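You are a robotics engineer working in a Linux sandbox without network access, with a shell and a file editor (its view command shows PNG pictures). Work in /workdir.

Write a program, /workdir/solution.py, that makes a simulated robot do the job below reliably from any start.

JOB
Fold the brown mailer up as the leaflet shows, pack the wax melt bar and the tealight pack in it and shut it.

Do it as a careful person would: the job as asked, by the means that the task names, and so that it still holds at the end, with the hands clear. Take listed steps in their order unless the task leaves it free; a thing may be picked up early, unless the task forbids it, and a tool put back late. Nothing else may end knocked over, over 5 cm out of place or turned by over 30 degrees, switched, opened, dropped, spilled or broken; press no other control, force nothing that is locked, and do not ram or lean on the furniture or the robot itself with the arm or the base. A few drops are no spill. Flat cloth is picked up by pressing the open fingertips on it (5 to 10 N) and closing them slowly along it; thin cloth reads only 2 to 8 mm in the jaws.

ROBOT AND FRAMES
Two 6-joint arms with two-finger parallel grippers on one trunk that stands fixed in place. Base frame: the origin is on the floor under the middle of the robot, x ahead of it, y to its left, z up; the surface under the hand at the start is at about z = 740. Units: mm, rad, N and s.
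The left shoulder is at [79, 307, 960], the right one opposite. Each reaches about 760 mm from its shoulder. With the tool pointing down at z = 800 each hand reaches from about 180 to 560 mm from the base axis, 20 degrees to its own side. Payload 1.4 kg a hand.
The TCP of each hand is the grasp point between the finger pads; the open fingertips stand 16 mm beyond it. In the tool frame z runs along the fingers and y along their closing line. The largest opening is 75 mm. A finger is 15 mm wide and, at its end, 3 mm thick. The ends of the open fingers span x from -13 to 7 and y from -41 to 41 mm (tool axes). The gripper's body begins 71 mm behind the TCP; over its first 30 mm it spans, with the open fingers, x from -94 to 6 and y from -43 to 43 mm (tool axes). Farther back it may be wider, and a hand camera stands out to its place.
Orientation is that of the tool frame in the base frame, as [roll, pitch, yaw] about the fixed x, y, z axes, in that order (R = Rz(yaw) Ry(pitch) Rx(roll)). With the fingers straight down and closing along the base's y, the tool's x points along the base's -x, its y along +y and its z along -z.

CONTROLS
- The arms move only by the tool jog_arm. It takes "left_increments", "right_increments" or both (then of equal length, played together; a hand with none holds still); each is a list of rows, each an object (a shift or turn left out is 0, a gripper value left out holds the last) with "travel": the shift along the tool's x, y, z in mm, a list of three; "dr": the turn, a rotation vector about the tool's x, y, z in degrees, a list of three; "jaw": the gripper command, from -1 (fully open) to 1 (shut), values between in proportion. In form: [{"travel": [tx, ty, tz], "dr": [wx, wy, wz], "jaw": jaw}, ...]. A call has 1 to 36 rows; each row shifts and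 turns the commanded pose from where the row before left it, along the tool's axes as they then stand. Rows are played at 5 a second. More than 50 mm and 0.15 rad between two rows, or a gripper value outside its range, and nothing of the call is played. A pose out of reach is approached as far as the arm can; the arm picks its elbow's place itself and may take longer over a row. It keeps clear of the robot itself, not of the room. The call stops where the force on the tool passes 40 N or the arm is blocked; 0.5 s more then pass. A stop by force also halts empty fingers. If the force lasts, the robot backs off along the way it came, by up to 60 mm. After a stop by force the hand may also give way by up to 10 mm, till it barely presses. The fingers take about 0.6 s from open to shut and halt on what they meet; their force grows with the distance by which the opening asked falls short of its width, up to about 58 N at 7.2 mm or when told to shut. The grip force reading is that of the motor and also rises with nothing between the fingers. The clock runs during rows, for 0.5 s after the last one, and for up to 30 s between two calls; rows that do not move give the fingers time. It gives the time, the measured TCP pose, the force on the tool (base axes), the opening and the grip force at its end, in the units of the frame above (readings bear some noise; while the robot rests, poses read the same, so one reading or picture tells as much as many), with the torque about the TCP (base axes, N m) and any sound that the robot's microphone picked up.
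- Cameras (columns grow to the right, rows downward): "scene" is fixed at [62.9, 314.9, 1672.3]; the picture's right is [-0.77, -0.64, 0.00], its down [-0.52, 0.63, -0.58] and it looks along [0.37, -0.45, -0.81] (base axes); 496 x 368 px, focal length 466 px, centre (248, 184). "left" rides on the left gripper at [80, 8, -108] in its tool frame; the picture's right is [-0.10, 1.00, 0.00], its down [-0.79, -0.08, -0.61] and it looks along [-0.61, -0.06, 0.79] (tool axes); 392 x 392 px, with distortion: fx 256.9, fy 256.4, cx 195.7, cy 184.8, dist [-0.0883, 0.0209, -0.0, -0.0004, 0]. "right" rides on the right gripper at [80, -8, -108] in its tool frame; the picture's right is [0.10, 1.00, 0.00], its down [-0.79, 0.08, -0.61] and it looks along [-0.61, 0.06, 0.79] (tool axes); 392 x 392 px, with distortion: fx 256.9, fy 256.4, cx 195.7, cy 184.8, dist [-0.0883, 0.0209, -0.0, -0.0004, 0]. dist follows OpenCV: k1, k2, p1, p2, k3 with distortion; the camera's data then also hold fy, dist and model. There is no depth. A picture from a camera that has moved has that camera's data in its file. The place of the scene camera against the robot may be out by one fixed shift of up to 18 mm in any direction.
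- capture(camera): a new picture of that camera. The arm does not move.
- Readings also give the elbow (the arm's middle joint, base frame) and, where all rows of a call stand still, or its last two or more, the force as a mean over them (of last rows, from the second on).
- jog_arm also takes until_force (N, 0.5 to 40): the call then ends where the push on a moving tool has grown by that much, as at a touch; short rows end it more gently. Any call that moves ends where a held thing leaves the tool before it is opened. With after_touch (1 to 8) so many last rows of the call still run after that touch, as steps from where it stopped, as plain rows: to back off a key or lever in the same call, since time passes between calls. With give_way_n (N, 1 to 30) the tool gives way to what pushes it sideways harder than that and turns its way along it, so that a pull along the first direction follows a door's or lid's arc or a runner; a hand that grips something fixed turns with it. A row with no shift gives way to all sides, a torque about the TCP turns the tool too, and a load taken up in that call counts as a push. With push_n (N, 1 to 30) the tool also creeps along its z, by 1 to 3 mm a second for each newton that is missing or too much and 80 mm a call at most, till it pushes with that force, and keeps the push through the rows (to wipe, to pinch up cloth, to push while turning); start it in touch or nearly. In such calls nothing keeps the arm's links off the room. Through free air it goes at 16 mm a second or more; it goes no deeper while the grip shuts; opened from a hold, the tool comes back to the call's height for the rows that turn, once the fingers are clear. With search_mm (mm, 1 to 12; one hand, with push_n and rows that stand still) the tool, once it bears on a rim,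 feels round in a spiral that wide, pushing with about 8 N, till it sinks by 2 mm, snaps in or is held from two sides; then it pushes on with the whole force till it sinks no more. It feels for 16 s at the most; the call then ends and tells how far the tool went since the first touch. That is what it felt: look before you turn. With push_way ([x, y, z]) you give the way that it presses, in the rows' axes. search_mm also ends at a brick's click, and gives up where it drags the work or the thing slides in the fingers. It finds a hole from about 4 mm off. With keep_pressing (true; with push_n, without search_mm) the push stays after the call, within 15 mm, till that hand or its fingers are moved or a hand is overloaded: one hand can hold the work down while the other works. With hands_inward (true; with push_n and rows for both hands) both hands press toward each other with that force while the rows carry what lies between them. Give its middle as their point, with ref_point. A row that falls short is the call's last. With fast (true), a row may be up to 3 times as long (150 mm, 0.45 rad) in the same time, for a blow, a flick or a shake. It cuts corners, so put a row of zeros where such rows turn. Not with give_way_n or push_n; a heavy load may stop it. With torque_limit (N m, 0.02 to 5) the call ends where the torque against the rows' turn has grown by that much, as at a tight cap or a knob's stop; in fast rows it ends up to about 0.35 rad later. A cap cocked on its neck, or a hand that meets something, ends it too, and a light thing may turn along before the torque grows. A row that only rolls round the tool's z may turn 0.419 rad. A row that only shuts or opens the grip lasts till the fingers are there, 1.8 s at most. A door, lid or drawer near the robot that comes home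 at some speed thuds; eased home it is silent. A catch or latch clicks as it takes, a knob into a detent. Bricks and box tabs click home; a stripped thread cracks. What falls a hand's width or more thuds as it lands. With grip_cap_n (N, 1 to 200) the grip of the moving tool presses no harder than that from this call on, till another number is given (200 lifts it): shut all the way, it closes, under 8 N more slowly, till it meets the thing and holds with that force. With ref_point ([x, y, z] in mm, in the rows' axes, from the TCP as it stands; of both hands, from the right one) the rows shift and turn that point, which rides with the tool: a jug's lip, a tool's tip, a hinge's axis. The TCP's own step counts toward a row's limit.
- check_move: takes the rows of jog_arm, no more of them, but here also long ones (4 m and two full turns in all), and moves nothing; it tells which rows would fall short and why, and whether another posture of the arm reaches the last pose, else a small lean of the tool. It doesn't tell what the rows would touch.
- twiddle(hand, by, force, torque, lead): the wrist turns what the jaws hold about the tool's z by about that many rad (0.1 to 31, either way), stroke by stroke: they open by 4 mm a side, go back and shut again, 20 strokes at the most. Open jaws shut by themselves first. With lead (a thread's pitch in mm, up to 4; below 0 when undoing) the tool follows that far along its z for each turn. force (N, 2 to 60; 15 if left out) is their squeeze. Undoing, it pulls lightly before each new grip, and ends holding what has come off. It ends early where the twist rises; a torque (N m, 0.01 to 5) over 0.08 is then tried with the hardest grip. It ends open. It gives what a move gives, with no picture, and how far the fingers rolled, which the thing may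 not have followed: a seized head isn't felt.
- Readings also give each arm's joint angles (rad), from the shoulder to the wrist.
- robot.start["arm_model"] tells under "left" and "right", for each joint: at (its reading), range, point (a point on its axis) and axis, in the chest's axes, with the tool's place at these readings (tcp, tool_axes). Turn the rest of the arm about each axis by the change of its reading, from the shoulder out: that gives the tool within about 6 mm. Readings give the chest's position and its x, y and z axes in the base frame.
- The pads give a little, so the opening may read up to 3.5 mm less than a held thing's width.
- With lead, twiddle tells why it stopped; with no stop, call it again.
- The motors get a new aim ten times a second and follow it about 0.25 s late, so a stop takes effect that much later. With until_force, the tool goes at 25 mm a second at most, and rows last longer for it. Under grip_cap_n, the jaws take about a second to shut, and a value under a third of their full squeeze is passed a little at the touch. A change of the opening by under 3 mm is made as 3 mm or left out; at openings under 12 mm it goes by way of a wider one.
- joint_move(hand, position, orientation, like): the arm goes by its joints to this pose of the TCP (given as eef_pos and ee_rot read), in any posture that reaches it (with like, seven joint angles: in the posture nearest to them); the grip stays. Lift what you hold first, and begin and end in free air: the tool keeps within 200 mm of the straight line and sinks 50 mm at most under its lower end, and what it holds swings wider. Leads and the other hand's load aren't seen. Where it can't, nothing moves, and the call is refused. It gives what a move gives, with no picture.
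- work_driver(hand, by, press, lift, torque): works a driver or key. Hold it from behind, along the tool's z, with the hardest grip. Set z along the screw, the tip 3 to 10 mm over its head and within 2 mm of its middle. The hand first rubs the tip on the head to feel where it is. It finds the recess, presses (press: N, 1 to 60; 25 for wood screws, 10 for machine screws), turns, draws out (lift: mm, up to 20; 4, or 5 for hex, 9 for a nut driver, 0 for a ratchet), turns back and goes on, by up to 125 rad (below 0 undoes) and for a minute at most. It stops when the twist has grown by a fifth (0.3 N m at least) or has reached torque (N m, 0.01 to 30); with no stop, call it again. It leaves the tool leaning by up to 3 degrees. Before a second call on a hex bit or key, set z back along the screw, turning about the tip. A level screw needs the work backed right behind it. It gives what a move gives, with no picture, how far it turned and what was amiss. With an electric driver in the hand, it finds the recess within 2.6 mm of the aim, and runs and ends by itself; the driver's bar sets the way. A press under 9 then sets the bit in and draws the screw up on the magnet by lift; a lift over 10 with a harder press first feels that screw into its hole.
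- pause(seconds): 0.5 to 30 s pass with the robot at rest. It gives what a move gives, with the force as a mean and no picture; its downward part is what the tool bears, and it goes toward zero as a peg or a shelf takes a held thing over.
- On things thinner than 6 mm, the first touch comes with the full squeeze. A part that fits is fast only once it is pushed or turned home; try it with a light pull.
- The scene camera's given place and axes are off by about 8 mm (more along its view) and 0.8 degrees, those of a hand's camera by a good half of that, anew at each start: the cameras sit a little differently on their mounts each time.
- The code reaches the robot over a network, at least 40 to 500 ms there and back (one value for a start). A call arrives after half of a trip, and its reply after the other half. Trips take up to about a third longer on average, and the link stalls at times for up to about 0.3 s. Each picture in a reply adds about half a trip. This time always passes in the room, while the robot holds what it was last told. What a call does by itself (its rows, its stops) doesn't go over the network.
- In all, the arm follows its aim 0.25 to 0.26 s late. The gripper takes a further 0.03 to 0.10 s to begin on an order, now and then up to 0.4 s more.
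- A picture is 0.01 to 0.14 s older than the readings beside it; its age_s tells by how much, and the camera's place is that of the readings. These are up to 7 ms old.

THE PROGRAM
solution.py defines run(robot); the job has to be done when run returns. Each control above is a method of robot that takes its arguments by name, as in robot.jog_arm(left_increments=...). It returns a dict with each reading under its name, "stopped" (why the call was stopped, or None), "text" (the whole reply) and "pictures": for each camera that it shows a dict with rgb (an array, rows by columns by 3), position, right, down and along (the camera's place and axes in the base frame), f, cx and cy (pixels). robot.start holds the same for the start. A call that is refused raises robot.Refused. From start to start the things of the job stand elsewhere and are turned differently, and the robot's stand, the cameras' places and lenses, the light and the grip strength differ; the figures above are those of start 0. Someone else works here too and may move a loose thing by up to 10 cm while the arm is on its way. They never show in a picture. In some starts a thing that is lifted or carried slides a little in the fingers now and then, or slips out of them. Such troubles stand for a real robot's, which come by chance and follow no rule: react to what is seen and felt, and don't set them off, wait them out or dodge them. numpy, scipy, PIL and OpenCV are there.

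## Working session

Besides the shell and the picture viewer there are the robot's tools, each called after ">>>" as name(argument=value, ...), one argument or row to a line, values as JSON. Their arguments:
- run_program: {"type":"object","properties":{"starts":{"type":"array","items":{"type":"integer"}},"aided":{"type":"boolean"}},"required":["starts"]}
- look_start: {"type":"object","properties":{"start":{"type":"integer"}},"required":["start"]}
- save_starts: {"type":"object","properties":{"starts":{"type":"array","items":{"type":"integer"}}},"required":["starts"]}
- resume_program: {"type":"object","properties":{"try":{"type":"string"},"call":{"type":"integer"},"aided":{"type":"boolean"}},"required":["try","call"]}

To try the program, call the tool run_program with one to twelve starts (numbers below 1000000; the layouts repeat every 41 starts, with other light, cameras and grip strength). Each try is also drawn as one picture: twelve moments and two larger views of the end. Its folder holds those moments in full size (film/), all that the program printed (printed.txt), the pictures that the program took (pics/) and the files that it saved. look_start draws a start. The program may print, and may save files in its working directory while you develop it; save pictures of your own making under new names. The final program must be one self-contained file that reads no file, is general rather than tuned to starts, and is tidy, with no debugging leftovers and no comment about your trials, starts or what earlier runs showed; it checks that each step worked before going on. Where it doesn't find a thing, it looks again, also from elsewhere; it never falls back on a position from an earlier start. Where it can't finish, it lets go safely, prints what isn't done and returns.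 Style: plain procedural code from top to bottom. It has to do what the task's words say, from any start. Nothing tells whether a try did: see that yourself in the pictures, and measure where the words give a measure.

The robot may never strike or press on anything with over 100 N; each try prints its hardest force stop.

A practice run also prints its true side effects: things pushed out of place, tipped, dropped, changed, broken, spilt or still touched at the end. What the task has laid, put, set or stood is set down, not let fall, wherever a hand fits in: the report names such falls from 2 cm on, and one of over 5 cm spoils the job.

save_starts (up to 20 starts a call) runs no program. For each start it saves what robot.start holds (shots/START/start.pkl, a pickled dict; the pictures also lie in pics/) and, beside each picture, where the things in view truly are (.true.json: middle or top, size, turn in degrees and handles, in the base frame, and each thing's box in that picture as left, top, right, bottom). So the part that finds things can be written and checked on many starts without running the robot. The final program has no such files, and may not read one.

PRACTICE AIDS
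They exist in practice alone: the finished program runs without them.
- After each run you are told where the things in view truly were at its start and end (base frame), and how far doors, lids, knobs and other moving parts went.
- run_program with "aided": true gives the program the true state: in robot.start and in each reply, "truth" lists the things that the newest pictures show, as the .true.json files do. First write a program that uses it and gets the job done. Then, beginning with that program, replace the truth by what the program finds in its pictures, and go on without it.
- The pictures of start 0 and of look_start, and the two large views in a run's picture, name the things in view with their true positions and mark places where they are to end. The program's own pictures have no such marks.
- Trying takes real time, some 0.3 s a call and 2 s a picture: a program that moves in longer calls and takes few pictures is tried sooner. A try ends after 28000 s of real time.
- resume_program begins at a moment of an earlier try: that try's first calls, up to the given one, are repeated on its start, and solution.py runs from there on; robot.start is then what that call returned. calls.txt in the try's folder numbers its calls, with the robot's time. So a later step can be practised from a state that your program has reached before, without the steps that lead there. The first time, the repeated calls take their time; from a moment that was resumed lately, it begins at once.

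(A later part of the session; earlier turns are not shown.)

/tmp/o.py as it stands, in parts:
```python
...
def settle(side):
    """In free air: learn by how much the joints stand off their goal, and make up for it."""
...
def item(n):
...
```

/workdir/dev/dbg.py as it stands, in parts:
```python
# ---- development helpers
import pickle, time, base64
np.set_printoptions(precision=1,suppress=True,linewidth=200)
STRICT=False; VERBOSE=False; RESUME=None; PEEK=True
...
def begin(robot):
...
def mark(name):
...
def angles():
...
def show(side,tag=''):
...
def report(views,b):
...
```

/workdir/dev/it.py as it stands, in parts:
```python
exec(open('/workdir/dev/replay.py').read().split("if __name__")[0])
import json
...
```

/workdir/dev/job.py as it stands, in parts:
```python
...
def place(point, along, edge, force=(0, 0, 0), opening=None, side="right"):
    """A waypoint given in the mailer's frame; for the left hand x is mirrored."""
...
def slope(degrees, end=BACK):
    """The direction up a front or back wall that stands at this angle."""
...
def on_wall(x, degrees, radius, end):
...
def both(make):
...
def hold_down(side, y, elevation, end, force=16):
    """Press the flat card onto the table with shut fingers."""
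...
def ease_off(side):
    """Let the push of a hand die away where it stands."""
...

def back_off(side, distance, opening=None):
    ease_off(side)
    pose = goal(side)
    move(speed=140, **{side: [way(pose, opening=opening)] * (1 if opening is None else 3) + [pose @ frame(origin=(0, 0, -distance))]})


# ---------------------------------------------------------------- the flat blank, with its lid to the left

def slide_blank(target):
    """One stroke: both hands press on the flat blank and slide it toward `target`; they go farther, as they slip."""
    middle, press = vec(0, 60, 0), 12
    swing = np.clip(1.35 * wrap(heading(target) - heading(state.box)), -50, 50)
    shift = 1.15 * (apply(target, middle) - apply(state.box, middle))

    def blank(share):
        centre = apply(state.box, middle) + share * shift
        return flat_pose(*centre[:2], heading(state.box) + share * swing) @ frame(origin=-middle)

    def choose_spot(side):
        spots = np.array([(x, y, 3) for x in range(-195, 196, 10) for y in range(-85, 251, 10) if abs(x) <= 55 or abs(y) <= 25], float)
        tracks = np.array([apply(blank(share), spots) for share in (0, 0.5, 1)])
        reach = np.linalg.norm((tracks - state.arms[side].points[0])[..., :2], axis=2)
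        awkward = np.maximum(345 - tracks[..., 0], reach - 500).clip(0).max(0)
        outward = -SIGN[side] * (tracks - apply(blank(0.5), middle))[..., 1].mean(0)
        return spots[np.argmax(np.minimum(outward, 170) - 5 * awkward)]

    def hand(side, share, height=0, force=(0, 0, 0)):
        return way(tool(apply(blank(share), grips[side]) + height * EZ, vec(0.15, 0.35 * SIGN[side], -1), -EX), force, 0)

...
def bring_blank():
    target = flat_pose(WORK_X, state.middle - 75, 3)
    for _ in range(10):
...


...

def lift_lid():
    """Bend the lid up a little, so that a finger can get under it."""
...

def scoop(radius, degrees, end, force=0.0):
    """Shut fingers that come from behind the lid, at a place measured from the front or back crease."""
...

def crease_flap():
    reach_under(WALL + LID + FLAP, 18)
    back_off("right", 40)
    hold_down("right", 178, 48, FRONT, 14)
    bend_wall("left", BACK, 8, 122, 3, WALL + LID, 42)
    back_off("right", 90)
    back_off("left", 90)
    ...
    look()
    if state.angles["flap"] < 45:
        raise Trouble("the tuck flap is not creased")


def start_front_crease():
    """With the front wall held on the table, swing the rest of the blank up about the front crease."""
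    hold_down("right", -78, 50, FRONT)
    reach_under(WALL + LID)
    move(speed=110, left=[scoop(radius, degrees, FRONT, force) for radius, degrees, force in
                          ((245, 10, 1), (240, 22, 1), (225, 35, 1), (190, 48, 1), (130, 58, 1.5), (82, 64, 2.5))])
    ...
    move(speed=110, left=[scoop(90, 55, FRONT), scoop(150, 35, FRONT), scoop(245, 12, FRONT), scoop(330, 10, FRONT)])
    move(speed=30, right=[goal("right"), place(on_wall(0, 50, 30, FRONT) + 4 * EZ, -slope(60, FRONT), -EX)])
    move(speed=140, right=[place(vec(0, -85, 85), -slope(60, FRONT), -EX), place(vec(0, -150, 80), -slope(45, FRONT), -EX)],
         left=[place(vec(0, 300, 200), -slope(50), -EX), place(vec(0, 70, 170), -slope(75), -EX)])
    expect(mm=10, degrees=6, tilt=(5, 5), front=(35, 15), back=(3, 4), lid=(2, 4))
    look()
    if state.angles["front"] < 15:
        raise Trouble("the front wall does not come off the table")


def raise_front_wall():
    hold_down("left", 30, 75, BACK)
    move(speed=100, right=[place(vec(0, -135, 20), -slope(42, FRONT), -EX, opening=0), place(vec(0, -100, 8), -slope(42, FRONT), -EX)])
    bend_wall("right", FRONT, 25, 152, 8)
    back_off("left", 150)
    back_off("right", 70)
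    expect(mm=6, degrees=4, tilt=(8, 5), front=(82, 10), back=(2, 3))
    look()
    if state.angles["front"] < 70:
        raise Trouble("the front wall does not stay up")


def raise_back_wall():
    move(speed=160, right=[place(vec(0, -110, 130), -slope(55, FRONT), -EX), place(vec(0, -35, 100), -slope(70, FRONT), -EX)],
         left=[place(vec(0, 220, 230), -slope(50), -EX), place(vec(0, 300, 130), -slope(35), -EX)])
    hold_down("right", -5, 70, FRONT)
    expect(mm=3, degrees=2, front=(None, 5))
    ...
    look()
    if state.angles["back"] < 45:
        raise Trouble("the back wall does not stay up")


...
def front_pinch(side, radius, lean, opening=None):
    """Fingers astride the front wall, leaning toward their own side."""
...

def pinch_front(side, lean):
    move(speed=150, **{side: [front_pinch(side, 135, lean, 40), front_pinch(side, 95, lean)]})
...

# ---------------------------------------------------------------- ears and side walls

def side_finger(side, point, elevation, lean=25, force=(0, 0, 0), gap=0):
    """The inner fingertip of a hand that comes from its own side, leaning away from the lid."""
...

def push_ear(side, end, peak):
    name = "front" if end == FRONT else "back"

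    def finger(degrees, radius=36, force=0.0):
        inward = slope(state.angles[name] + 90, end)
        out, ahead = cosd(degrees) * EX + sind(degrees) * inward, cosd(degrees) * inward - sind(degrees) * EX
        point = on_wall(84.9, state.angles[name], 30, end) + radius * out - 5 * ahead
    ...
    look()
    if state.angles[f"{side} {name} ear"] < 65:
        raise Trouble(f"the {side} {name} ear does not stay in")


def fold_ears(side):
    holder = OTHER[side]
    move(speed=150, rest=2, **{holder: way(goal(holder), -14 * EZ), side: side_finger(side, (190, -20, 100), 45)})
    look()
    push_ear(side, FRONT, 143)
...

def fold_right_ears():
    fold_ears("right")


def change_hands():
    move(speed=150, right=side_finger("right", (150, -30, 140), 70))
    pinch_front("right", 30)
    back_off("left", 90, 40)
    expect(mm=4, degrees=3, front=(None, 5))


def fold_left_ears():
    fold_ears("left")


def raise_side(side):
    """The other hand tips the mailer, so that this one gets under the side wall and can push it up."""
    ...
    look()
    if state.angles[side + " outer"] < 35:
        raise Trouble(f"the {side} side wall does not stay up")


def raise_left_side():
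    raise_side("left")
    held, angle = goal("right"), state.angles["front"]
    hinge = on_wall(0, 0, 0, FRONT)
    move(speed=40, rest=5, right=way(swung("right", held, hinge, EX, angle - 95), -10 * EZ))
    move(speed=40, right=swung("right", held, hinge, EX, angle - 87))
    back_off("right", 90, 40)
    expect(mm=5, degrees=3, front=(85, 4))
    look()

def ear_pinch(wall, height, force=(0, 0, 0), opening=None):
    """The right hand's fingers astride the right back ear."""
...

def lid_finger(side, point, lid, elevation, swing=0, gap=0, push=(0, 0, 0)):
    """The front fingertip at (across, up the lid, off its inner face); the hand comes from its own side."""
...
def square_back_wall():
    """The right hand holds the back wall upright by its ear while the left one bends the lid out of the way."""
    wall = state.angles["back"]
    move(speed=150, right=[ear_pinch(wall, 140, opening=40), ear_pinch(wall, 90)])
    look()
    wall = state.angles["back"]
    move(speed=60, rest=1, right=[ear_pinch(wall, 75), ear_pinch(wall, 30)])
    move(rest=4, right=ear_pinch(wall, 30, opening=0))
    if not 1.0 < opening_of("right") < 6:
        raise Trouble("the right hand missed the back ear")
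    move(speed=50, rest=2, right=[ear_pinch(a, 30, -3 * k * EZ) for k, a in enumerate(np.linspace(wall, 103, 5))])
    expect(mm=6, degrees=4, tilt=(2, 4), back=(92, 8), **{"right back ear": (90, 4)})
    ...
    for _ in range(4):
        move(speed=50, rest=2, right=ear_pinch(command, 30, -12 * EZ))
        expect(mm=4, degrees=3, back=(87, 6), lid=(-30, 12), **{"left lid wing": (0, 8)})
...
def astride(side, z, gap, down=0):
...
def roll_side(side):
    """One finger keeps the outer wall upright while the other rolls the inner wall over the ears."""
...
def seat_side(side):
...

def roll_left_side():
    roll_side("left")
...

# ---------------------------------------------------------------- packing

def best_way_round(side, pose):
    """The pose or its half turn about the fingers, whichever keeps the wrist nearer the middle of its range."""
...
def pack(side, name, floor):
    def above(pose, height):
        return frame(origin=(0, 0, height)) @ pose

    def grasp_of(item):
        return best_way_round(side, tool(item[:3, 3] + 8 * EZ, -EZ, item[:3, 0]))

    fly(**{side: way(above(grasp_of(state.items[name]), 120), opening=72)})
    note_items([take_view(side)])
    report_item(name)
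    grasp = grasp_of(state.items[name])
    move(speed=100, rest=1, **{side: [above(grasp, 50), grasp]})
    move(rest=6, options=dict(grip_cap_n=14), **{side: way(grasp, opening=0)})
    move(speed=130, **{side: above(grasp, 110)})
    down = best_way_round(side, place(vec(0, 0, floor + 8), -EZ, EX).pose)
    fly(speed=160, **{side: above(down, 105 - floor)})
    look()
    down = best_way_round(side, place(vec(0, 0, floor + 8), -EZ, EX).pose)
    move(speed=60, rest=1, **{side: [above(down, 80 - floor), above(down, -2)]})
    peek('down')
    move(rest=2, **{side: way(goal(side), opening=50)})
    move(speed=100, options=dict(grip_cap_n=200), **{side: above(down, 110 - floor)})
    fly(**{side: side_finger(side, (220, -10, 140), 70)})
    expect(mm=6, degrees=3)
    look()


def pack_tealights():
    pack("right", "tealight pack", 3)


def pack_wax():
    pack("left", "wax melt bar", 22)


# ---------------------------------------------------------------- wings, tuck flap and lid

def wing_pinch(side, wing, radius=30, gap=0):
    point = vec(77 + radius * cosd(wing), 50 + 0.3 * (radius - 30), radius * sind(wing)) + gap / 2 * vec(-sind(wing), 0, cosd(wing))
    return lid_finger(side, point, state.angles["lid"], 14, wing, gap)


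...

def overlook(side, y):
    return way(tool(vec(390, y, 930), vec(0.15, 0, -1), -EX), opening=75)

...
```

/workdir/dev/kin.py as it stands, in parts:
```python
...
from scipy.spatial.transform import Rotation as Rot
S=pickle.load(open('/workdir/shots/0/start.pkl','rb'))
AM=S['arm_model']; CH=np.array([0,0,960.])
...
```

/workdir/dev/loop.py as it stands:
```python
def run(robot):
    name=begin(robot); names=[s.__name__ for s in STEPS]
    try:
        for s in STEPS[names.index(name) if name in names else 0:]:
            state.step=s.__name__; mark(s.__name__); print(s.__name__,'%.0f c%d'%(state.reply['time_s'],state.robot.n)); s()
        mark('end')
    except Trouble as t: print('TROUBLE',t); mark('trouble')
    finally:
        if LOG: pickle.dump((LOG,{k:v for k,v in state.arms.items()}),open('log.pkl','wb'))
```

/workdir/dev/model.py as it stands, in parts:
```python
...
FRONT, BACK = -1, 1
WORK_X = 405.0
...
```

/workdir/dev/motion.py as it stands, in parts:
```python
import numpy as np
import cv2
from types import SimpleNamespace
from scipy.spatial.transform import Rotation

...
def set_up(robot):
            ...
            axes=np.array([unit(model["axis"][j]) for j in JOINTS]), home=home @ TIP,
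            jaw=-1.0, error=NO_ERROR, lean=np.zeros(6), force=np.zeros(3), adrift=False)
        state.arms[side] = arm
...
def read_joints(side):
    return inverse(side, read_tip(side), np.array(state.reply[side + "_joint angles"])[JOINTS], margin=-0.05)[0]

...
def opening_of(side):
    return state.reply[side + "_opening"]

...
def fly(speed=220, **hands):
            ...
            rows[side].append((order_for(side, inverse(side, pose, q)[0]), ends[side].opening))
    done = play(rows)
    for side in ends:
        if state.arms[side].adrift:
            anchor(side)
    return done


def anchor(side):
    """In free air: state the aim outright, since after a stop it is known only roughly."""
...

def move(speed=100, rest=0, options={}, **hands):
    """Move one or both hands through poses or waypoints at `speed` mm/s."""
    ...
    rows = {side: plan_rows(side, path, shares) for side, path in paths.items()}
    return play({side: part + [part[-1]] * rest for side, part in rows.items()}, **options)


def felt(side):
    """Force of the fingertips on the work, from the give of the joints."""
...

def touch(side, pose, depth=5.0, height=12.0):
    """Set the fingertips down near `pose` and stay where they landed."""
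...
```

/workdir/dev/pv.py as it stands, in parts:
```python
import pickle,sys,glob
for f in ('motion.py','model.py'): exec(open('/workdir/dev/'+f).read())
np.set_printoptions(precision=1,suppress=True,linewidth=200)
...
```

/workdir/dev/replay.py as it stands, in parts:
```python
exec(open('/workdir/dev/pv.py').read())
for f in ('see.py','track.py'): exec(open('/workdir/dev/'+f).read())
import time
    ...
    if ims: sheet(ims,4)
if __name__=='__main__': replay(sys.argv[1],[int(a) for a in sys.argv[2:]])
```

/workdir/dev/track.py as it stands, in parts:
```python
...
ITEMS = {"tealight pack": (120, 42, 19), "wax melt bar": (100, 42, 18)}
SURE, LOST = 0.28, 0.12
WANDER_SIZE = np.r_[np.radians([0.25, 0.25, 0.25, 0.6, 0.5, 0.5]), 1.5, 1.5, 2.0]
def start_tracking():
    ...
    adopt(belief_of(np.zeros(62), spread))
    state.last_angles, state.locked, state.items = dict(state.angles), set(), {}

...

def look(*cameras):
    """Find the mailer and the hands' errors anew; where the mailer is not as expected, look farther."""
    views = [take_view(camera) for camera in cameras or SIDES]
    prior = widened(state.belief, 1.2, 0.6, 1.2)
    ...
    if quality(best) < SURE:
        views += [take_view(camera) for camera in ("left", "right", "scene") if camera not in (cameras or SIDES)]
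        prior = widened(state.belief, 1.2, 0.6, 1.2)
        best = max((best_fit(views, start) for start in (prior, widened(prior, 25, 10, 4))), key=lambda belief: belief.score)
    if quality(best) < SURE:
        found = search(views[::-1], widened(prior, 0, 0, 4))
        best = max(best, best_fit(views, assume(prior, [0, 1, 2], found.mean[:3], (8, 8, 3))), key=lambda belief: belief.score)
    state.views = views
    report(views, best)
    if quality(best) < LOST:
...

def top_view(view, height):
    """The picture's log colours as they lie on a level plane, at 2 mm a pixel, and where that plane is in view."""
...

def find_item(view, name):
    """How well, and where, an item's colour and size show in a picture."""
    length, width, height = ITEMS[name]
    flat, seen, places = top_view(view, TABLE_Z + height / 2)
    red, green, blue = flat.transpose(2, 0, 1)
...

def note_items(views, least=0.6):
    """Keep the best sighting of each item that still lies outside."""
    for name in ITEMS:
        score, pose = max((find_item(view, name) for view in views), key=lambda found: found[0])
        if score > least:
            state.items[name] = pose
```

```bash
cd /workdir/dev; python3 - <<'P'
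j=open('job.py').read()
a=j.index('''    move(speed=110, left=[scoop(radius, degrees, FRONT, force)'''); b=j.index('''    move(speed=30, right=[goal("right"), place(on_wall(0, 50, 30''')
j=j[:a]+'''    move(speed=120, rest=8, left=[scoop(radius, degrees, FRONT, 1.5) for radius, degrees in
                                  ((245, 10), (240, 22), (230, 35), (220, 50), (215, 65), (212, 78), (210, 88))])
    peek('peak')
    move(speed=140, left=[scoop(215, 65, FRONT), scoop(225, 45, FRONT), scoop(250, 22, FRONT), scoop(340, 14, FRONT)])
'''+j[b:]
j=j.replace("tilt=(5, 5), front=(35, 15), back=(3, 4), lid=(2, 4))","tilt=(12, 8), front=(35, 15), back=(3, 5), lid=(3, 4))").replace("tilt=(8, 5), front=(82, 10), back=(2, 3))","tilt=(14, 8), front=(82, 10), back=(3, 5))")
a=j.index("def ear_pinch"); b=j.index("def lid_finger")
j=j[:a]+'''def ear_pinch(wall, back=0, force=(0, 0, 0), opening=None):
    """The right hand's fingers astride the right back ear."""
    return place(on_wall(88, wall, 31, BACK) + 24 * slope(wall + 90) + back * slope(122), -slope(122), -EY, force, opening)


'''+j[b:]
j=j.replace("[ear_pinch(wall, 140, opening=40), ear_pinch(wall, 90)]","[ear_pinch(wall, 110, opening=40), ear_pinch(wall, 60)]").replace("[ear_pinch(wall, 75), ear_pinch(wall, 30)]","[ear_pinch(wall, 45), ear_pinch(wall)]").replace("ear_pinch(wall, 30, opening=0)","ear_pinch(wall, opening=0)").replace("ear_pinch(a, 30, -3","ear_pinch(a, 0, -3").replace("ear_pinch(command, 30,","ear_pinch(command, 0,")
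j=j.replace("tool(vec(390, y, 930), vec(0.15, 0, -1), -EX)","tool(vec(320, y, 950), -EZ, -EX)")
open('job.py','w').write(j)
P
cat > clash.py <<'P'
import sys,pickle,inspect
for f in ('motion.py','model.py','see.py','track.py','job.py'): exec(compile(open('/workdir/dev/'+f).read(),f,'exec'))
np.set_printoptions(precision=0,suppress=True,linewidth=200)
def hand_cloud(gap):
    P=[]
    for d in np.arange(0,88,4.):
        t=np.interp(d,(0,10,20,30,40,50,65,87),(6,8,12,18,28,39,61,61))/2
        for x in np.linspace(-6-d,6,int((12+d)/5)+2):
            for s in(-1,1):
                for y in (gap/2,min(gap/2+t,max(43,gap/2+5))): P.append((x,s*y,-d,0 if d<18 else 1))
    for d in (88,95,102,110,117):
        for x in np.arange(-94,7,6.): P+=[(x,s*(52 if d>90 else 43),-d,2) for s in(-1,1)]
        for y in np.arange(-43,44,6.): P+=[(x,y,-d,2) for x in(-94,6)]
    for d in np.arange(120,230,10.): P+=[(-44+36*cosd(a),36*sind(a),-d,3) for a in range(0,360,15)]
    P+=[(80+a,b,-124+c-12,4) for a in(-22,-11,0,11,22) for b in(-28,-14,0,14,28) for c in(-22,0,14)]
    P+=[(x,y,-160,4) for x in range(0,80,8) for y in(-10,10)]
    return np.array(P,float)
PART=['tip','finger','body','wrist','camera']
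DT=[cv2.distanceTransform(np.uint8(PANEL_MAP!=k),cv2.DIST_L2,5) for k in range(len(NAMES))]
def gaps(W):
    out=[]
    for k,T in enumerate(panel_poses(state.belief.mean)):
        q=apply(invert(T),W); c=np.round(q[:,:2]-MAP_CORNER); cc=np.clip(c,0,(449,399)).astype(int)
        out.append(np.hypot(DT[k][cc[:,1],cc[:,0]]+np.linalg.norm(c-cc,axis=1),q[:,2]-1.5))
    return np.array(out)
TRACE={s:[] for s in SIDES}; _order=order_for; LIMIT=14; STRICT=False
def order_for(side,q,force=np.zeros(3)):
    TRACE[side].append(forward(side,q)[0]); return _order(side,q,force)
def play(rows,**o):
    from scipy.spatial import cKDTree
    line=[f.lineno for f in inspect.stack() if f.filename=='job.py'][::-1]; text=''; n=len(next(iter(rows.values()))); C={}
    for side in SIDES:
        arm=state.arms[side]; T=TRACE[side] or [goal(side)]; best={}; C[side]=[]
        for k in range(n):
            if side in rows and rows[side][k][1] is not None: arm.jaw=jaw_for(rows[side][k][1])
            H=hand_cloud((1-arm.jaw)*37.5); C[side].append(apply(T[min(k,len(T)-1)],H[:,:3]))
            if side not in rows or k>=len(T): continue
            for W in ([C[side][-1]]+([(C[side][-1]+C[side][-2])/2] if k else [])):
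              G=gaps(W)
              for p in range(5):
                g=G[:,H[:,3]==p].min(1); i=g.argmin()
                if g[i]<best.get(p,(LIMIT if p else 0,))[0]: best[p]=(g[i],NAMES[i],k)
                z=W[H[:,3]==p,2].min()-740
                if p>1 and z<best.get(p,(LIMIT,))[0]: best[p]=(z,'table',k)
        if best: text+=' %s:'%side[0]+','.join('%s-%s %.0f@%d/%d'%(PART[p],v[1].replace('left','l').replace('right','r'),v[0],v[2]+1,n) for p,v in best.items())
        TRACE[side]=[]; state.reply[side+'_opening']=2.2
    d=min(cKDTree(a).query(b)[0].min() for a,b in list(zip(*C.values()))[::2])
    if d<25: text+=' HANDS %.0f'%d
    if text and SHOW: print('  ',line,text)
    state.clicks+=1; return True
def read_joints(side): return state.arms[side].goal if hasattr(state.arms[side],'goal') else np.array(state.reply[side+"_joint angles"])[JOINTS]
def look(*a): state.last_angles=dict(state.angles)
def peek(t): pass
def take_view(*a): pass
def note_items(*a): pass
def report_item(*a): pass
if __name__=='__main__':
    st=pickle.load(open('/workdir/shots/0/start.pkl','rb')); set_up(SimpleNamespace(start=st)); start_tracking()
    state.middle=float(sys.argv[1]); names=sys.argv[2:]; SHOW=False
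    state.items={'tealight pack':flat_pose(430,state.middle-330,90),'wax melt bar':flat_pose(430,state.middle+300,90)}
    expect(box=flat_pose(WORK_X,state.middle-75,3)); fly(**both(lambda s:overlook(s,-170*SIGN[s]))); _print=print
    for s in STEPS[2:]:
        SHOW=not names or any(s.__name__.startswith(n) for n in names)
        print=_print if SHOW else lambda *a:None
        print(s.__name__)
        try: s()
        except Trouble as t: print('  T',t)
        if s.__name__=='lift_lid': expect(back=(6,3))
        if s.__name__=='raise_back_wall': expect(back=(54,3),lid=(2,2))
P
time python3 clash.py -60 | cut -c1-210
```

```text
lift_lid
   [133, 39]  r:finger-base 10@3/4
   [133, 39]  r:finger-base 10@1/2
crease_flap
   [172, 152]  l:finger-flap 4@5/5
   [173, 49, 45]  r:finger-base 10@1/3
   [173, 51]  r:finger-base 10@1/4
   [174, 39]  r:finger-lid 10@4/4
   [174, 39]  r:finger-lid 0@3/4
   [174, 39]  r:finger-lid 1@1/2
   [175, 162]  l:finger-flap 1@4/9
   [175, 168]  l:finger-flap 0@7/7
   [176, 49, 45]  r:finger-lid 1@1/3
   [176, 51]  r:finger-lid 1@1/6
   [177, 49, 45]  l:finger-flap 2@1/3
   [177, 51]  l:finger-flap 2@1/6
start_front_crease
   [186, 39]  r:finger-front 8@3/4
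   [186, 39]  r:finger-front 8@1/2
   [187, 152]  l:finger-flap 0@3/4
   [188]  l:finger-flap 0@1/26
   [192]  r:finger-front 8@1/8
raise_front_wall
   [202, 39]  l:finger-base 12@3/4
   [202, 39]  l:finger-base 12@1/2
   [204, 162]  r:finger-front 0@4/9,body-r front ear 3@9/9
   [204, 166]  r:finger-front 1@1/17,body-r front ear 3@1/17
   [204, 166]  r:finger-front 1@1/17,body-r front ear 3@1/17
   [204, 168]  r:finger-front 0@3/7,body-r front ear 10@1/7
   [205, 49, 45]  l:finger-base 12@1/3
   [205, 51]  l:finger-base 12@1/8
raise_back_wall
   [216, 38]  r:finger-front 0@3/3
   [216, 39]  r:finger-front 0@1/4,body-r front ear 9@4/4
   [216, 39]  r:finger-base 0@3/4,body-r front ear 0@2/4
   [216, 39]  r:finger-front 0@1/2,body-front 1@1/2
   [219, 152]  l:finger-flap 0@4/4
   [220]  l:finger-flap 0@1/18,body-flap 0@15/18,wrist-flap 11@15/18
   [223, 49, 45]  r:finger-front 0@1/3,body-r front ear 9@1/3
   [223, 51]  r:finger-front 0@1/8,body-r front ear 9@1/8
   [224]  l:body-flap 1@1/9,finger-flap 2@3/9
turn_mailer
   [258, 244]  r:finger-front 0@1/5
   [260, 253]  r:finger-front 0@3/14,camera-flap 1@13/14
   [261, 49, 45]  r:finger-front 0@1/3
   [264, 244]  l:finger-front 0@1/5
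   [265, 253]  l:finger-front 0@2/8
fold_right_ears
   [305, 298]  l:finger-front 0@1/8
   [305, 300, 286]  r:finger-r front ear 2@7/7
   [305, 300, 287]  r:finger-r front ear 2@4/46
   [305, 301, 286]  r:body-r inner 13@8/9,finger-r back ear 0@8/9
   [305, 301, 287]  r:finger-r back ear 2@1/46
change_hands
   [310, 243]  HANDS 21
   [310, 244]  r:finger-front 0@1/5 HANDS 21
   [311, 49, 45]  l:finger-front 0@1/3 HANDS 21
   [311, 51]  HANDS 21
fold_left_ears
   [316, 298]  r:finger-front 0@1/16
   [316, 300, 286]  l:finger-l front ear 3@7/7
   [316, 300, 287]  l:finger-l front ear 2@4/46
   [316, 301, 286]  l:body-l inner 13@8/9,finger-l back ear 0@8/9
   [316, 301, 287]  l:finger-l back ear 3@1/46
raise_left_side
   [338, 323]  r:finger-front 0@1/6
   [338, 327]  r:finger-front 0@3/4
   [338, 329]  l:finger-l front ear 13@3/13
   [341]  r:finger-front 0@4/12
   [342]  r:finger-front 0@3/4
   [343, 49, 45]  r:finger-front 1@1/3
square_back_wall
   [368]  r:finger-r back ear 2@1/5
   [371]  r:finger-r back ear 2@1/8
IK left miss 0 lean 12 [0.28, 1.34, 0.42, 1.26, 0.73, -0.08]
   [379]  l:finger-l lid wing 0@4/34
   [381]  l:finger-l lid wing 1@4/19
   [384]  r:finger-r lid wing 0@1/3,body-flap 0@1/3,wrist-flap 1@1/3
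roll_left_side
   [442, 406]  l:finger-l inner 0@7/8,body-l inner 0@7/8
   [442, 407]  l:finger-l inner 0@1/7,body-l inner 0@7/7
   [442, 408]  l:finger-l inner 0@3/11,body-l inner 0@5/11
   [442, 409]  l:finger-l front ear 0@11/13
   [443, 415]  l:finger-l front ear 0@1/8
   [443, 416, 45]  l:finger-l front ear 1@1/3
   [443, 424]  l:finger-l front ear 1@1/2
   [443, 425]  l:finger-l front ear 0@2/7
   [443, 429]  l:finger-l front ear 0@1/3
   [443, 433]  l:finger-l front ear 8@1/3
raise_right_side
   [448]  l:finger-l top 10@1/2
   [449]  l:finger-l front ear 0@1/5
   [450, 49, 45]  r:finger-r back ear 3@1/3
   [451]  l:finger-l front ear 0@1/2
   [454, 323]  l:finger-l inner 0@4/6
   [454, 327]  l:finger-l inner 0@1/4
roll_right_side
   [458, 406]  r:finger-r inner 0@7/8,body-r inner 0@8/8
   [458, 407]  r:finger-r inner 0@1/7,body-r inner 1@6/7
   [458, 408]  r:finger-r inner 0@3/11,body-r inner 0@5/11
   [458, 409]  r:finger-r front ear 0@11/13
   [459, 415]  r:finger-r back ear 0@1/8
   [459, 416, 45]  r:finger-r back ear 0@1/3
   [459, 424]  r:finger-r front ear 1@1/2
   [459, 425]  r:finger-r back ear 0@2/7
   [459, 429]  r:finger-r back ear 0@1/3
   [459, 433]  r:finger-r front ear 8@2/3
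   [461, 45]  l:finger-l front ear 0@1/3
   [462]  l:finger-l top 11@1/4 r:finger-r top 11@1/4
   [463]  l:finger-l top 12@1/11 r:finger-r top 11@1/11
pack_tealights
   [504, 491]  r:finger-flap 0@10/13,body-flap 4@10/13
   [504, 494]  r:finger-l inner 14@10/11
   [504, 496]  r:finger-back 9@1/3
   [504, 497]  r:finger-front 13@1/7
pack_wax
IK left miss 6 lean 22 [0.83, 1.23, 0.42, 1.5, 1.45, -1.11]
   [508, 494]  l:camera-flap 11@6/12,body-flap 14@6/12
   [508, 496]  l:finger-front 13@1/3
crease_wings
   [529]  l:finger-l lid wing 2@1/7 r:finger-r lid wing 2@1/7
   [531]  l:finger-l lid wing 0@1/12 r:finger-r lid wing 2@1/12
   [533]  l:finger-flap 7@14/16
   [533]  l:finger-flap 10@1/22 r:finger-flap 7@20/22
   [533]  r:finger-flap 10@1/14
fold_wings
   [543]  l:finger-l lid wing 0@9/10 r:finger-r lid wing 0@9/10
   [545]  l:finger-lid 0@4/4 r:finger-lid 0@4/4
   [546]  l:finger-l lid wing 0@1/22 r:finger-r lid wing 0@1/22
   [548]  l:finger-l lid wing 0@4/10 r:finger-r lid wing 0@4/10
shut_lid
IK right miss 0 lean 14 [-0.13, 0.86, 1.04, 1.5, 0.55, -1.41]
   [573]  r:finger-flap 1@4/16
   [575]  l:finger-flap 0@9/9
   [577]  l:finger-l lid wing 0@12/15,body-flap 0@13/15 HANDS 17
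   [580]  l:finger-l lid wing 0@9/9,body-flap 1@1/9 HANDS 25
   [581]  l:finger-l lid wing 0@3/15,body-l lid wing 1@5/15
   [582]  l:finger-l lid wing 0@3/11,body-l lid wing 1@1/11
real	0m17.997s
user	0m17.839s
sys	0m0.121s
```

```bash
cd /workdir/runs; cat */printed.txt | grep -a STOP | sed -E 's/[0-9]+(\.[0-9]+)?/N/g' | cut -c1-200 | sort | uniq -c | sort -rn | head -20; cat */printed.txt | grep -a SOUND | sed -E 's/[0-9]+(\.[0-9]+)?/N/g' | cut -c1-120| sort | uniq -c | sort -rn | head -5
python3 - <<'P'
import json,glob,numpy as np
R=[]
for n in range(40):
    T={}
    for f in glob.glob('/workdir/shots/%d/pics/*.true.json'%n):
        tr=json.load(open(f)); tr=tr if isinstance(tr,list) else tr.get('things',tr); T.update({t['name']:t for t in tr})
    w,t,p=T.get('wax melt bar'),T.get('tealight pack'),T.get('lavender pane')
    if w and t: R.append((n,w['centre'][1]-t['centre'][1],*( (p['centre'][0]-w['centre'][0],p['centre'][1]-w['centre'][1]) if p else (999,999))))
R=np.array(R); print(np.sort(R[:,1])[:8]); print(R[np.argsort(np.hypot(R[:,2],np.maximum(abs(R[:,3])-44,0)))[:6]])
P
```

```text
     71 STOP right hand out of reach, approached as far as the arm can: row N (row N: the arm would meet the robot's body; short by N mm and N rad)
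      5 STOP stopped in row N (right hand): the arm was blocked; the commanded pose is now the measured one
      5 STOP stopped in row N (right hand): the arm was blocked (forearm on something outside); the commanded pose is now the measured one
      5 STOP left hand out of reach, approached as far as the arm can: row N (row N: the arm would meet the other arm; short by N mm and N rad)
      4 STOP stopped in row N (right hand): the force on the tool passed its limit at N N (the readings are from after the stop); the commanded pose is now the measured one
      3 up gN FN zN fN x=N t=N | STOP stopped in row N (left hand): the held thing left the tool; the commanded pose is now the measured one
      3 STOP stopped in row N (left hand): the held thing left the tool; the commanded pose is now the measured one
      3 STOP right hand out of reach, approached as far as the arm can: row N (row N: the arm would meet the other arm; short by N mm and N rad)
      2 STOP stopped in row N (left hand): the arm was blocked; the commanded pose is now the measured one
      2 N [-N  N] -N; STOP right hand out of reach, approached as far as the arm can: row N (row N: the arm would meet the other arm; short by N mm and N rad)
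      1 up gN FN zN f-N x=N t=N | STOP stopped in row N (left hand): the held thing left the tool; the commanded pose is now the measured one
      1 p gN FN zN f-N x=N t=N | [N -N N y-N tN]STOP stopped in row N (left hand): the arm was blocked; the commanded pose is now the measured one
      1 open gN FN zN f-N x=N t=N | p gN FN zN f-N x=N t=N | [N -N N y-N tN]p gN FN zN f-N x=N t=N | [N -N N y-N tN]STOP stopped in row N (left hand): the arm was blocked; the commanded pose is now the measur
      1 in gN FN zN f-N x=N t=N | STOP stopped in row N (left hand): the held thing left the tool; the commanded pose is now the measured one
      1 STOP stopped in row N (right hand): the held thing left the tool; the commanded pose is now the measured one
      1 STOP stopped in row N (left hand): the force on the tool passed its limit at N N (the readings are from after the stop); the commanded pose is now the measured one
      1 STOP stopped in row N (left hand): the arm was blocked (hand on something outside); the commanded pose is now the measured one
      1 STOP left hand out of reach, approached as far as the arm can: row N (row N: the arm would meet the robot's body; short by N mm and N rad)
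      1 STOP left hand out of reach, approached as far as the arm can: row N (row N: the arm can't take that pose from this posture; short by N mm and N rad)
      7 SOUND heard: click
      1 in gN FN zN fN x=N t=N | N gN FN zN f-N x=N t=N | N gN FN zN f-N x=N t=N | N gN FN zN f-N x=N t=N | N gN FN zN f-N x=N t
      1 in gN FN zN f-N x=N t=N | N gN FN zN f-N x=N t=N | SOUND heard: click
[573. 583. 587. 596. 597. 602. 604. 606.]
[[ 24. 669. 137. 141.]
 [ 10. 641. 129. 159.]
 [ 27. 587. 128. 189.]
 [  5. 641. 157. 161.]
 [ 17. 602. 153. 170.]
 [  1. 583. 141. 197.]]
```

```bash
cd /workdir/dev; cp job.py job_087.py; python3 - <<'P'
m=open('motion.py').read()
a=m.index('def play('); b=m.index('def move(')
m=m[:a]+'''def split_rows(rows):
    """The same rows of absolute aims, with long steps divided."""
    last, result = {side: state.arms[side].aim for side in rows}, {side: [] for side in rows}
    for row in zip(*rows.values()):
        steps = [TIP @ invert(last[side]) @ aim @ invert(TIP) for side, (aim, _) in zip(rows, row)]
        parts = 1 + int(max(max(np.linalg.norm(step[:3, 3]) / ROW_MM, np.linalg.norm(rotvec_of(step[:3, :3])) / ROW_RAD) for step in steps))
        for side, (aim, opening) in zip(rows, row):
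            result[side] += [(blend(last[side], aim, (part + 1) / parts), opening) for part in range(parts)]
            last[side] = aim
    return result


def increment(side, aim, opening):
    arm = state.arms[side]
    step = TIP @ invert(arm.aim) @ aim @ invert(TIP)
    arm.aim, arm.jaw = aim, arm.jaw if opening is None else jaw_for(opening)
    return {"travel": step[:3, 3].tolist(), "dr": np.degrees(rotvec_of(step[:3, :3])).tolist(), "jaw": arm.jaw}


def play(rows, **options):
    """Send rows of absolute fingertip aims. After a harmless stop both hands take up their aims again and go on."""
    stops = 0
    while any(rows.values()):
        rows = split_rows(rows)
        aims = {side: state.arms[side].aim for side in SIDES}
        state.reply = state.robot.jog_arm(**{side + "_increments": [increment(side, *row) for row in part[:36]]
                                             for side, part in rows.items()}, **options)
        state.clicks += "click" in state.reply["text"]
        fault = state.reply["stopped"] or next((line for line in state.reply["text"].splitlines() if "short" in line), None)
        count, done = len(next(iter(rows.values()))), 36
        if fault:
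            print("STOP", fault[:150])
            stops += 1
            for side in SIDES:
                state.arms[side].aim, state.arms[side].adrift = read_tip(side), True
            if stops > 3 or "blocked" in fault or "force" in fault:
                for side in SIDES:
                    state.arms[side].goal, state.arms[side].force = read_joints(side), np.zeros(3)
                raise Trouble("a move was stopped: " + fault)
            rows = {side: rows.get(side, [(aims[side], None)] * count) for side in SIDES}
            done = min(int(re.search(r"row (\\d+)|$", fault).group(1) or 1), count - ("short" not in fault))
        rows = {side: part[done:] for side, part in rows.items()}


'''+m[b:]
m=m.replace("import numpy as np\nimport cv2\nfrom types import SimpleNamespace\n","import re\nfrom types import SimpleNamespace\n\nimport cv2\nimport numpy as np\n")
m=m.replace('''    done = play(rows)
    for side in ends:
        if state.arms[side].adrift:
            anchor(side)
    return done
''','''    play(rows)
    anchor(*ends)
''')
a=m.index('def anchor('); b=m.index('def split_rows(')
m=m[:a]+'''def anchor(*sides):
    """In free air: state the aims outright, since after a stop they are known only roughly."""
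    for side in sides:
        arm = state.arms[side]
        if arm.adrift:
            pose, arm.adrift = arm.aim @ invert(TIP), False
            state.reply = state.robot.joint_move(hand=side, position=pose[:3, 3].tolist(), like=state.reply[side + "_joint angles"],
                                                 orientation=Rotation.from_matrix(pose[:3, :3]).as_euler("xyz").tolist())


'''+m[b:]
m=m.replace("    return play({side: part + [part[-1]] * rest","    play({side: part + [part[-1]] * rest").replace("adrift=False)","adrift=False, grip=None)")
a=m.index('def felt('); b=m.index('def touch(')
felt=m[a:b]; m=m[:a]+m[b:]
open('motion.py','w').write(m)
open('dbg.py','a').write(felt)

t=open('track.py').read()
t=t.replace("SURE, LOST = 0.28, 0.12","SURE, LOST = 0.3, 0.18")
t=t.replace('''        best = max(best, best_fit(views, assume(prior, [0, 1, 2], found.mean[:3], (8, 8, 3))), key=lambda belief: belief.score)
''','''        found = best_fit(views, assume(prior, [0, 1, 2], found.mean[:3], (8, 8, 3)))
        best = found if quality(found) > SURE else best
''')
t=t.replace('''def top_view(''','''def look_anew():
    """After a mishap: try every loose panel at all its angles, and the mailer at all places."""
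    views = [take_view(camera) for camera in ("left", "right", "scene")]
    prior = widened(state.belief, 25, 10, 4)
    best = fit(views, prior)
    for attempt in range(2):
        for name in (name for name in HINGES if name not in state.locked):
            for angle in range(-40 if name == "lid" else 0, 101, 20):
                trial = assume(prior, SLOT[name], angle, 10)
                found = fit(views, trial) if abs(angle - best.mean[SLOT[name]]) > 12 else best
                if found.score > best.score + 4:
                    prior, best = assume(trial, [0, 1, 2], found.mean[:3], (15, 15, 6)), found
        if quality(best) > SURE or attempt:
            break
        prior = assume(prior, [0, 1, 2], search(views[::-1], prior).mean[:3], (10, 10, 4))
        best = fit(views, prior)
    settle(views, best)


def top_view(''')
a=t.index("    state.views = views\n"); b=t.index("def look_anew")
t=t[:a]+"    settle(views, best)\n\n\n"+t[b:]
t=t.replace("def look(*cameras):",'''def settle(views, belief):
    report(views, belief)
    if quality(belief) < LOST:
        raise Trouble("the mailer is not to be seen as it should be")
    adopt(belief)
    state.views, state.last_angles = views, dict(state.angles)


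def look():''').replace("for camera in cameras or SIDES]","for camera in SIDES]").replace('''        views += [take_view(camera) for camera in ("left", "right", "scene") if camera not in (cameras or SIDES)]
        prior = widened(state.belief, 1.2, 0.6, 1.2)
''','''        views.append(take_view("scene"))
''')
t=t.replace("def find_item(view, name):","def find_item(view, name, floor=0):").replace("TABLE_Z + height / 2)","TABLE_Z + floor + height / 2)")
t=t.replace('''def note_items(views, least=0.6):
    """Keep the best sighting of each item that still lies outside."""
    for name in ITEMS:
        score, pose = max((find_item(view, name) for view in views), key=lambda found: found[0])
        if score > least:
''','''def note_items(views):
    """Keep the best sighting of each item."""
    for name in ITEMS:
        score, pose = max((find_item(view, name) for view in views), key=lambda found: found[0])
        if score > 0.62:
''')
open('track.py','w').write(t)

j=open('job.py').read()
def rep(a,b,new):
    global j
    i=j.index(a); k=j.index(b,i) if b else len(j); j=j[:i]+new+j[k:]
rep("def back_off(","# ---------------------------------------------------------------- the flat",'''def back_off(side, distance, opening=None):
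    ease_off(side)
    pose = goal(side)
    move(speed=140, **{side: [way(pose, opening=opening)] * (1 if opening is None else 3) + [pose @ frame(origin=(0, 0, -distance))]})
    state.arms[side].grip = None
    anchor(side)


def pinch(side, point, grip):
    """Shut the fingers on a wall of the mailer."""
    move(rest=4, options=dict(grip_cap_n=200), **{side: way(point.pose, opening=0)})
    state.arms[side].grip = grip
    if not 1.0 < opening_of(side) < 12:
        raise Trouble(f"the {side} hand missed the {grip}")


def check(name, least):
    if state.angles[name] < least:
        raise Trouble(f"the {name} panel does not stay folded")


def free_middle(left, right):
    """The y nearest to the robot's middle that leaves this much room to the items on either side."""
    low, high = state.items["tealight pack"][1, 3] + 60 + right, state.items["wax melt bar"][1, 3] - 50 - left
    return np.clip(np.clip(0, low, high) if low < high else (low + high) / 2, -125, 80)


''')
j=j.replace("flat_pose(WORK_X, state.middle - 75, 3)","flat_pose(WORK_X, free_middle(250, 250) - 75, 3)")
j=j.replace('''def crease_flap():
''','''def crease_flap():
    if state.angles["flap"] > 50:
        return
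    bring_blank()
    lift_lid()
''').replace('''    if state.angles["flap"] < 45:
        raise Trouble("the tuck flap is not creased")
''','''    check("flap", 50)
''').replace('''about the front crease."""
''','''about the front crease."""
    if state.angles["front"] > 18:
        return
''').replace('''    if state.angles["front"] < 15:
        raise Trouble("the front wall does not come off the table")
''','''    check("front", 18)
''').replace('''def raise_front_wall():
''','''def raise_front_wall():
    if state.angles["front"] > 74:
        return
''').replace('''    if state.angles["front"] < 70:
        raise Trouble("the front wall does not stay up")
''','''    check("front", 74)
''').replace('''def raise_back_wall():
''','''def raise_back_wall():
    if state.angles["back"] > 45:
        return
''').replace('''    if state.angles["back"] < 45:
        raise Trouble("the back wall does not stay up")
''','''    check("back", 45)
''').replace('hold_down("right", -5, 70, FRONT)','hold_down("right", 0, 71, FRONT)')
rep("def pinch_front(","# ---------------------------------------------------------------- ears",'''def hold_front(side, lean=30):
    if state.arms[side].grip == "front wall":
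        return
    move(speed=150, **{side: [front_pinch(side, 135, lean, 40), front_pinch(side, 95, lean)]})
    look()
    move(speed=70, rest=1, **{side: [front_pinch(side, 75, lean), front_pinch(side, 38, lean)]})
    pinch(side, front_pinch(side, 38, lean), "front wall")


def carry_box(side, y, degrees=-90):
    """Slide the pinched mailer to another place on the table."""
    target = flat_pose(WORK_X, y, degrees)
    if np.linalg.norm((target - state.box)[:2, 3]) < 12 and abs(wrap(heading(state.box) - degrees)) < 5:
        return
    grip = invert(state.box) @ goal(side)
    raised = frame(origin=(0, 0, 3))
    move(speed=90, **{side: [raised @ blend(state.box, target, share) @ grip for share in np.linspace(0, 1, 7)] + [target @ grip]})
    expect(box=target, mm=10, degrees=6, front=(None, 6))


def turn_mailer():
    if heading(state.box) < -50:
        return
    note_items(state.views + [take_view("scene")])
    hold_front("right", 0)
    middle = free_middle(250, 250)
    move(speed=200, left=tool(vec(330, middle + 330, 960), vec(0.2, -0.2, -1), -EX))
    carry_box("right", middle, -62)
    back_off("right", 70, 40)
    move(speed=200, right=tool(vec(330, middle - 260, 900), vec(0.2, 0.4, -1), -EX))
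    look()


''')
j=j.replace('''    name = "front" if end == FRONT else "back"

    def finger(degrees, radius=36''','''    name = "front" if end == FRONT else "back"
    if state.angles[f"{side} {name} ear"] > 68:
        return

    def finger(degrees, radius=36''').replace('''    if state.angles[f"{side} {name} ear"] < 65:
        raise Trouble(f"the {side} {name} ear does not stay in")
''','''    check(f"{side} {name} ear", 68)
''')
rep("def fold_right_ears():","def raise_side(",'''def fold_right_ears():
    hold_front("left")
    carry_box("left", free_middle(250, 250))
    fold_ears("right")
    move(speed=150, right=side_finger("right", (150, -30, 140), 70))


def fold_left_ears():
    hold_front("right")
    if state.arms["left"].grip:
        back_off("left", 90, 40)
    expect(mm=4, degrees=3, front=(None, 5))
    fold_ears("left")


''')
j=j.replace('''    holder = OTHER[side]
    held = goal(holder)
''','''    if state.angles[side + " outer"] > 35:
        return
    holder = OTHER[side]
    held = goal(holder)
''').replace('''    if state.angles[side + " outer"] < 35:
        raise Trouble(f"the {side} side wall does not stay up")
''','''    check(side + " outer", 35)
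''').replace('''def raise_left_side():
    raise_side("left")
''','''def raise_left_side():
    hold_front("right")
    raise_side("left")
    move(speed=150, left=side_finger("left", (290, 0, 110), 45))
    carry_box("right", free_middle(150, 250))
''').replace("expect(mm=5, degrees=3, front=(85, 4))","expect(mm=8, degrees=5, front=(85, 4))")
j=j.replace('''    return place(on_wall(88, wall, 31, BACK) + 24 * slope(wall + 90) + back * slope(122), -slope(122), -EY, force, opening)''','''    out = slope(np.interp(wall, (50, 90), (118, 130)))
    return place(on_wall(88, wall, 31, BACK) + 24 * slope(wall + 90) + back * out, -out, -EY, force, opening)''')
rep('''    move(rest=4, right=ear_pinch(wall, opening=0))''','''    move(speed=50, rest=2, right=[ear_pinch(a''','''    pinch("right", ear_pinch(wall), "back ear")
''')
rep("def roll_left_side():","# ---------------------------------------------------------------- packing",'''def close_side(side):
    roll_side(side)
    if not seat_side(side):
        raise Trouble(f"the {side} side wall does not click home")


def close_left_side():
    if "left outer" not in state.locked:
        square_back_wall()
        close_side("left")


def close_right_side():
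    if not state.arms["right"].grip:
        move(speed=150, left=astride("left", 110, 36))
        look()
    move(speed=70, left=astride("left", 30, 28))
    pinch("left", astride("left", 30, 0), "side wall")
    if state.arms["right"].grip:
        back_off("right", 90, 40)
    move(rest=1, left=astride("left", 30, 0, 12))
    fly(right=side_finger("right", (200, -10, 130), 50))
    look()
    raise_side("right")
    close_side("right")
    ease_off("left")
    move(rest=3, **both(lambda side: way(goal(side), opening=30)))
    state.arms["left"].grip = None
    move(speed=120, **both(lambda side: [astride(side, 100, 30), beside(side)]))
    anchor(*SIDES)


''')
j=j.replace('''def push_ear(''','''def beside(side):
    return side_finger(side, (220, -10, 140), 70)


def push_ear(''')
rep("def best_way_round(","def pack_tealights",'''def above(pose, height):
    return frame(origin=(0, 0, height)) @ pose


def grasp_of(side, item):
    """Of the two ways to take an item across its width, the one with the camera on the outer side if the wrist allows."""
    outward = item[:3, 0] * np.sign(-SIGN[side] * item[1, 0] + 1e-9)
    choices = [tool(item[:3, 3] + 7 * EZ, -EZ, way_round * outward) for way_round in (1, -1)]
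    return choices[int(abs(posture(side, choices[0])[0][5]) > 1.9)]


def locate(side, name):
    """Look down on an item until it shows clearly under the hand; where it does not show, look along the table."""
    places = [flat_pose(x, -SIGN[side] * y, 90) for y in (330, 450, 210) for x in (440, 330)]
    guess = state.items[name]
    for _ in range(10):
        fly(**{side: way(above(grasp_of(side, guess), 125), opening=72)})
        score, found = find_item(take_view(side), name)
        if score > 0.75 and np.linalg.norm((found - guess)[:2, 3]) < 30:
            state.items[name] = found
            return found
        if score < 0.4:
            score, found = find_item(take_view("scene"), name)
            if score < 0.62 or np.linalg.norm((found - guess)[:2, 3]) < 30:
                found, places = places[0], places[1:] + places[:1]
        guess = found
    raise Trouble(f"the {name} is not to be found")


def is_packed(side, name, floor):
    score, found = find_item(take_view(side), name, floor)
    print('  packed', round(score, 2), None if found is None else (invert(state.box) @ found)[:2, 3])
    return score > 0.4 and (abs((invert(state.box) @ found)[:2, 3]) < (45, 35)).all()


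def pack(side, name, floor):
    def check_grip():
        if not 34 < opening_of(side) < 48:
            raise Trouble(f"the {name} is not between the fingers")

    def inside(x, height):
        return place(vec(x, 0, height + 7), -EZ, EX, side=side).pose

    if state.arms[side].grip != name:
        if name in state.tried:
            fly(**{side: way(inside(0, 110), opening=72)})
            if is_packed(side, name, floor):
                return fly(**{side: beside(side)})
        grasp = grasp_of(side, locate(side, name))
        report_item(name)
        move(speed=100, rest=1, **{side: [above(grasp, 50), grasp]})
        move(rest=6, options=dict(grip_cap_n=14), **{side: way(grasp, opening=0)})
        check_grip()
        state.arms[side].grip = name
        state.tried.add(name)
        move(speed=130, **{side: above(grasp, 90)})
        check_grip()
    fly(speed=160, **{side: inside(190, 95)})
    check_grip()
    look()
    move(speed=120, **{side: inside(0, 90)})
    check_grip()
    move(speed=60, rest=1, **{side: [inside(0, 70), inside(0, floor - 3)]})
    check_grip()
    show(side, 'down')
    move(rest=2, **{side: way(goal(side), opening=52)})
    state.arms[side].grip = None
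    move(speed=100, options=dict(grip_cap_n=200), **{side: [inside(0, 80), way(inside(0, 110), opening=72)]})
    if not is_packed(side, name, floor):
        raise Trouble(f"the {name} does not lie in the mailer")
    fly(**{side: beside(side)})
    expect(mm=6, degrees=3)


''')
rep("def overlook(",None,'''# ---------------------------------------------------------------- the whole job

def overlook(y=170):
    fly(**both(lambda side: way(tool(vec(320, -SIGN[side] * y, 950), -EZ, -EX), opening=75)))


def survey():
    """Find the blank and the items, and learn how the hands' cameras sit."""
    views = [take_view(camera, picture) for camera, picture in state.robot.start["pictures"].items()]
    note_items(views)
    for y in (170, 300, 420):
        overlook(y)
        views = [take_view(camera) for camera in ("scene", *SIDES)]
        for view in views[1:]:
            state.arms[view.camera].mount = find_mount(view.camera, view.picture)
        found = search(views, state.belief)
        if quality(found) > SURE:
            settle(views, found)
        note_items(views)
        if state.views and len(state.items) == len(ITEMS):
            return
    raise Trouble("the blank and both items are not to be found")


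def stand_clear():
    """Let go of the mailer and draw both hands back the way they point."""
    for side in SIDES:
        arm = state.arms[side]
        if arm.grip in ITEMS and opening_of(side) > 30:
            move(speed=80, **{side: above(goal(side), max(0, TABLE_Z + 110 - goal(side)[2, 3]))})
        elif goal(side)[2, 3] < TABLE_Z + 190:
            back_off(side, 130, max(opening_of(side), 36) if arm.grip else None)
            move(speed=140, options=dict(grip_cap_n=200), **{side: above(goal(side), max(0, TABLE_Z + 200 - goal(side)[2, 3]))})
    fly(**{side: way(tool(vec(320, -SIGN[side] * 200, 950), -EZ, -EX), opening=75) for side in SIDES if state.arms[side].grip not in ITEMS})


STEPS = [survey, crease_flap, start_front_crease, raise_front_wall, raise_back_wall, turn_mailer, fold_right_ears, fold_left_ears,
         raise_left_side, close_left_side, close_right_side, pack_tealights, pack_wax, crease_wings, fold_wings, shut_lid]
''')
open('job.py','w').write(j)
t=open('track.py').read()
t=t.replace("    state.last_angles, state.locked, state.items = dict(state.angles), set(), {}","    state.last_angles, state.locked, state.items, state.tried, state.views = dict(state.angles), set(), {}, set(), []")
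open('track.py','w').write(t)
open('loop.py','w').write('''TRIES=2
def run(robot):
    name=begin(robot); names=[s.__name__ for s in STEPS]; state.views=getattr(state,'views',[]); brief=[]
    try:
        for s in STEPS[names.index(name) if name in names else 0:]:
            for attempt in range(TRIES):
                try:
                    state.step=s.__name__
                    if attempt: mark('re%d_'%attempt+s.__name__); stand_clear(); look_anew()
                    mark(s.__name__+'2'*attempt); print(s.__name__,'%.0f c%d'%(state.reply['time_s'],state.robot.n)); s(); break
                except Trouble as t:
                    print('TROUBLE',t); brief.append('%s: %s'%(s.__name__,str(t)[:70]))
            else: mark('trouble'); break
        else: mark('end'); brief.append('END')
    finally:
        if LOG: pickle.dump((LOG,dict(state.arms)),open('log.pkl','wb'))
        open('dev.txt','w').write(OUT.getvalue()); sys.stdout.write('\\n'.join(brief)+'\\n')
''')
d=open('dbg.py').read()
d=d.replace("import pickle, time, base64","import pickle, time, base64, io, sys, builtins\nOUT=io.StringIO()\ndef print(*a,**k): builtins.print(*a,**k,file=OUT)")
open('dbg.py','w').write(d)
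c=open('clash.py').read()
c=c.replace("state.middle=float(sys.argv[1])","middle=float(sys.argv[1])").replace("state.middle","middle").replace("fly(**both(lambda s:overlook(s,-170*SIGN[s])))","overlook()").replace("STEPS[2:]","STEPS[1:]").replace("flat_pose(WORK_X,middle-75,3)","flat_pose(WORK_X,free_middle(250,250)-75,3)").replace("def peek(t): pass","def peek(t): pass\ndef show(*a): pass\ndef is_packed(*a): return True\ndef locate(side,name):\n    fly(**{side: way(above(grasp_of(side, state.items[name]), 125), opening=72)}); return state.items[name]").replace("state.reply[side+'_opening']=2.2","state.reply[side+'_opening']=41 if s.__name__[:4]=='pack' else 2.2").replace("middle-330","middle-300").replace("middle+300","middle+290")
open('clash.py','w').write(c)
P
python3 clash.py -110 pack raise_left close | cut -c1-150 | grep -v 'finger-[lr] \(inner\|front ear\|back ear\|top\)'; ./B
```

```text
Traceback (most recent call last):
  File "/workdir/dev/clash.py", line 65, in <module>
    expect(box=flat_pose(WORK_X,free_middle(250,250)-75,3)); overlook(); _print=print
                                                             ~~~~~~~~^^
  File "job.py", line 676, in overlook
    fly(**both(lambda side: way(tool(vec(320, -SIGN[side] * y, 950), -EZ, -EX), opening=75)))
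    ~~~^^^^^^^^^^^^^^^^^^^^^^^^^^^^^^^^^^^^^^^^^^^^^^^^^^^^^^^^^^^^^^^^^^^^^^^^^^^^^^^^^^^^^^
  File "motion.py", line 241, in fly
    play(rows)
    ~~~~^^^^^^
  File "/workdir/dev/clash.py", line 46, in play
    TRACE[side]=[]; state.reply[side+'_opening']=41 if s.__name__[:4]=='pack' else 2.2
                                                       ^
NameError: name 's' is not defined. Did you mean: 'st'?
```

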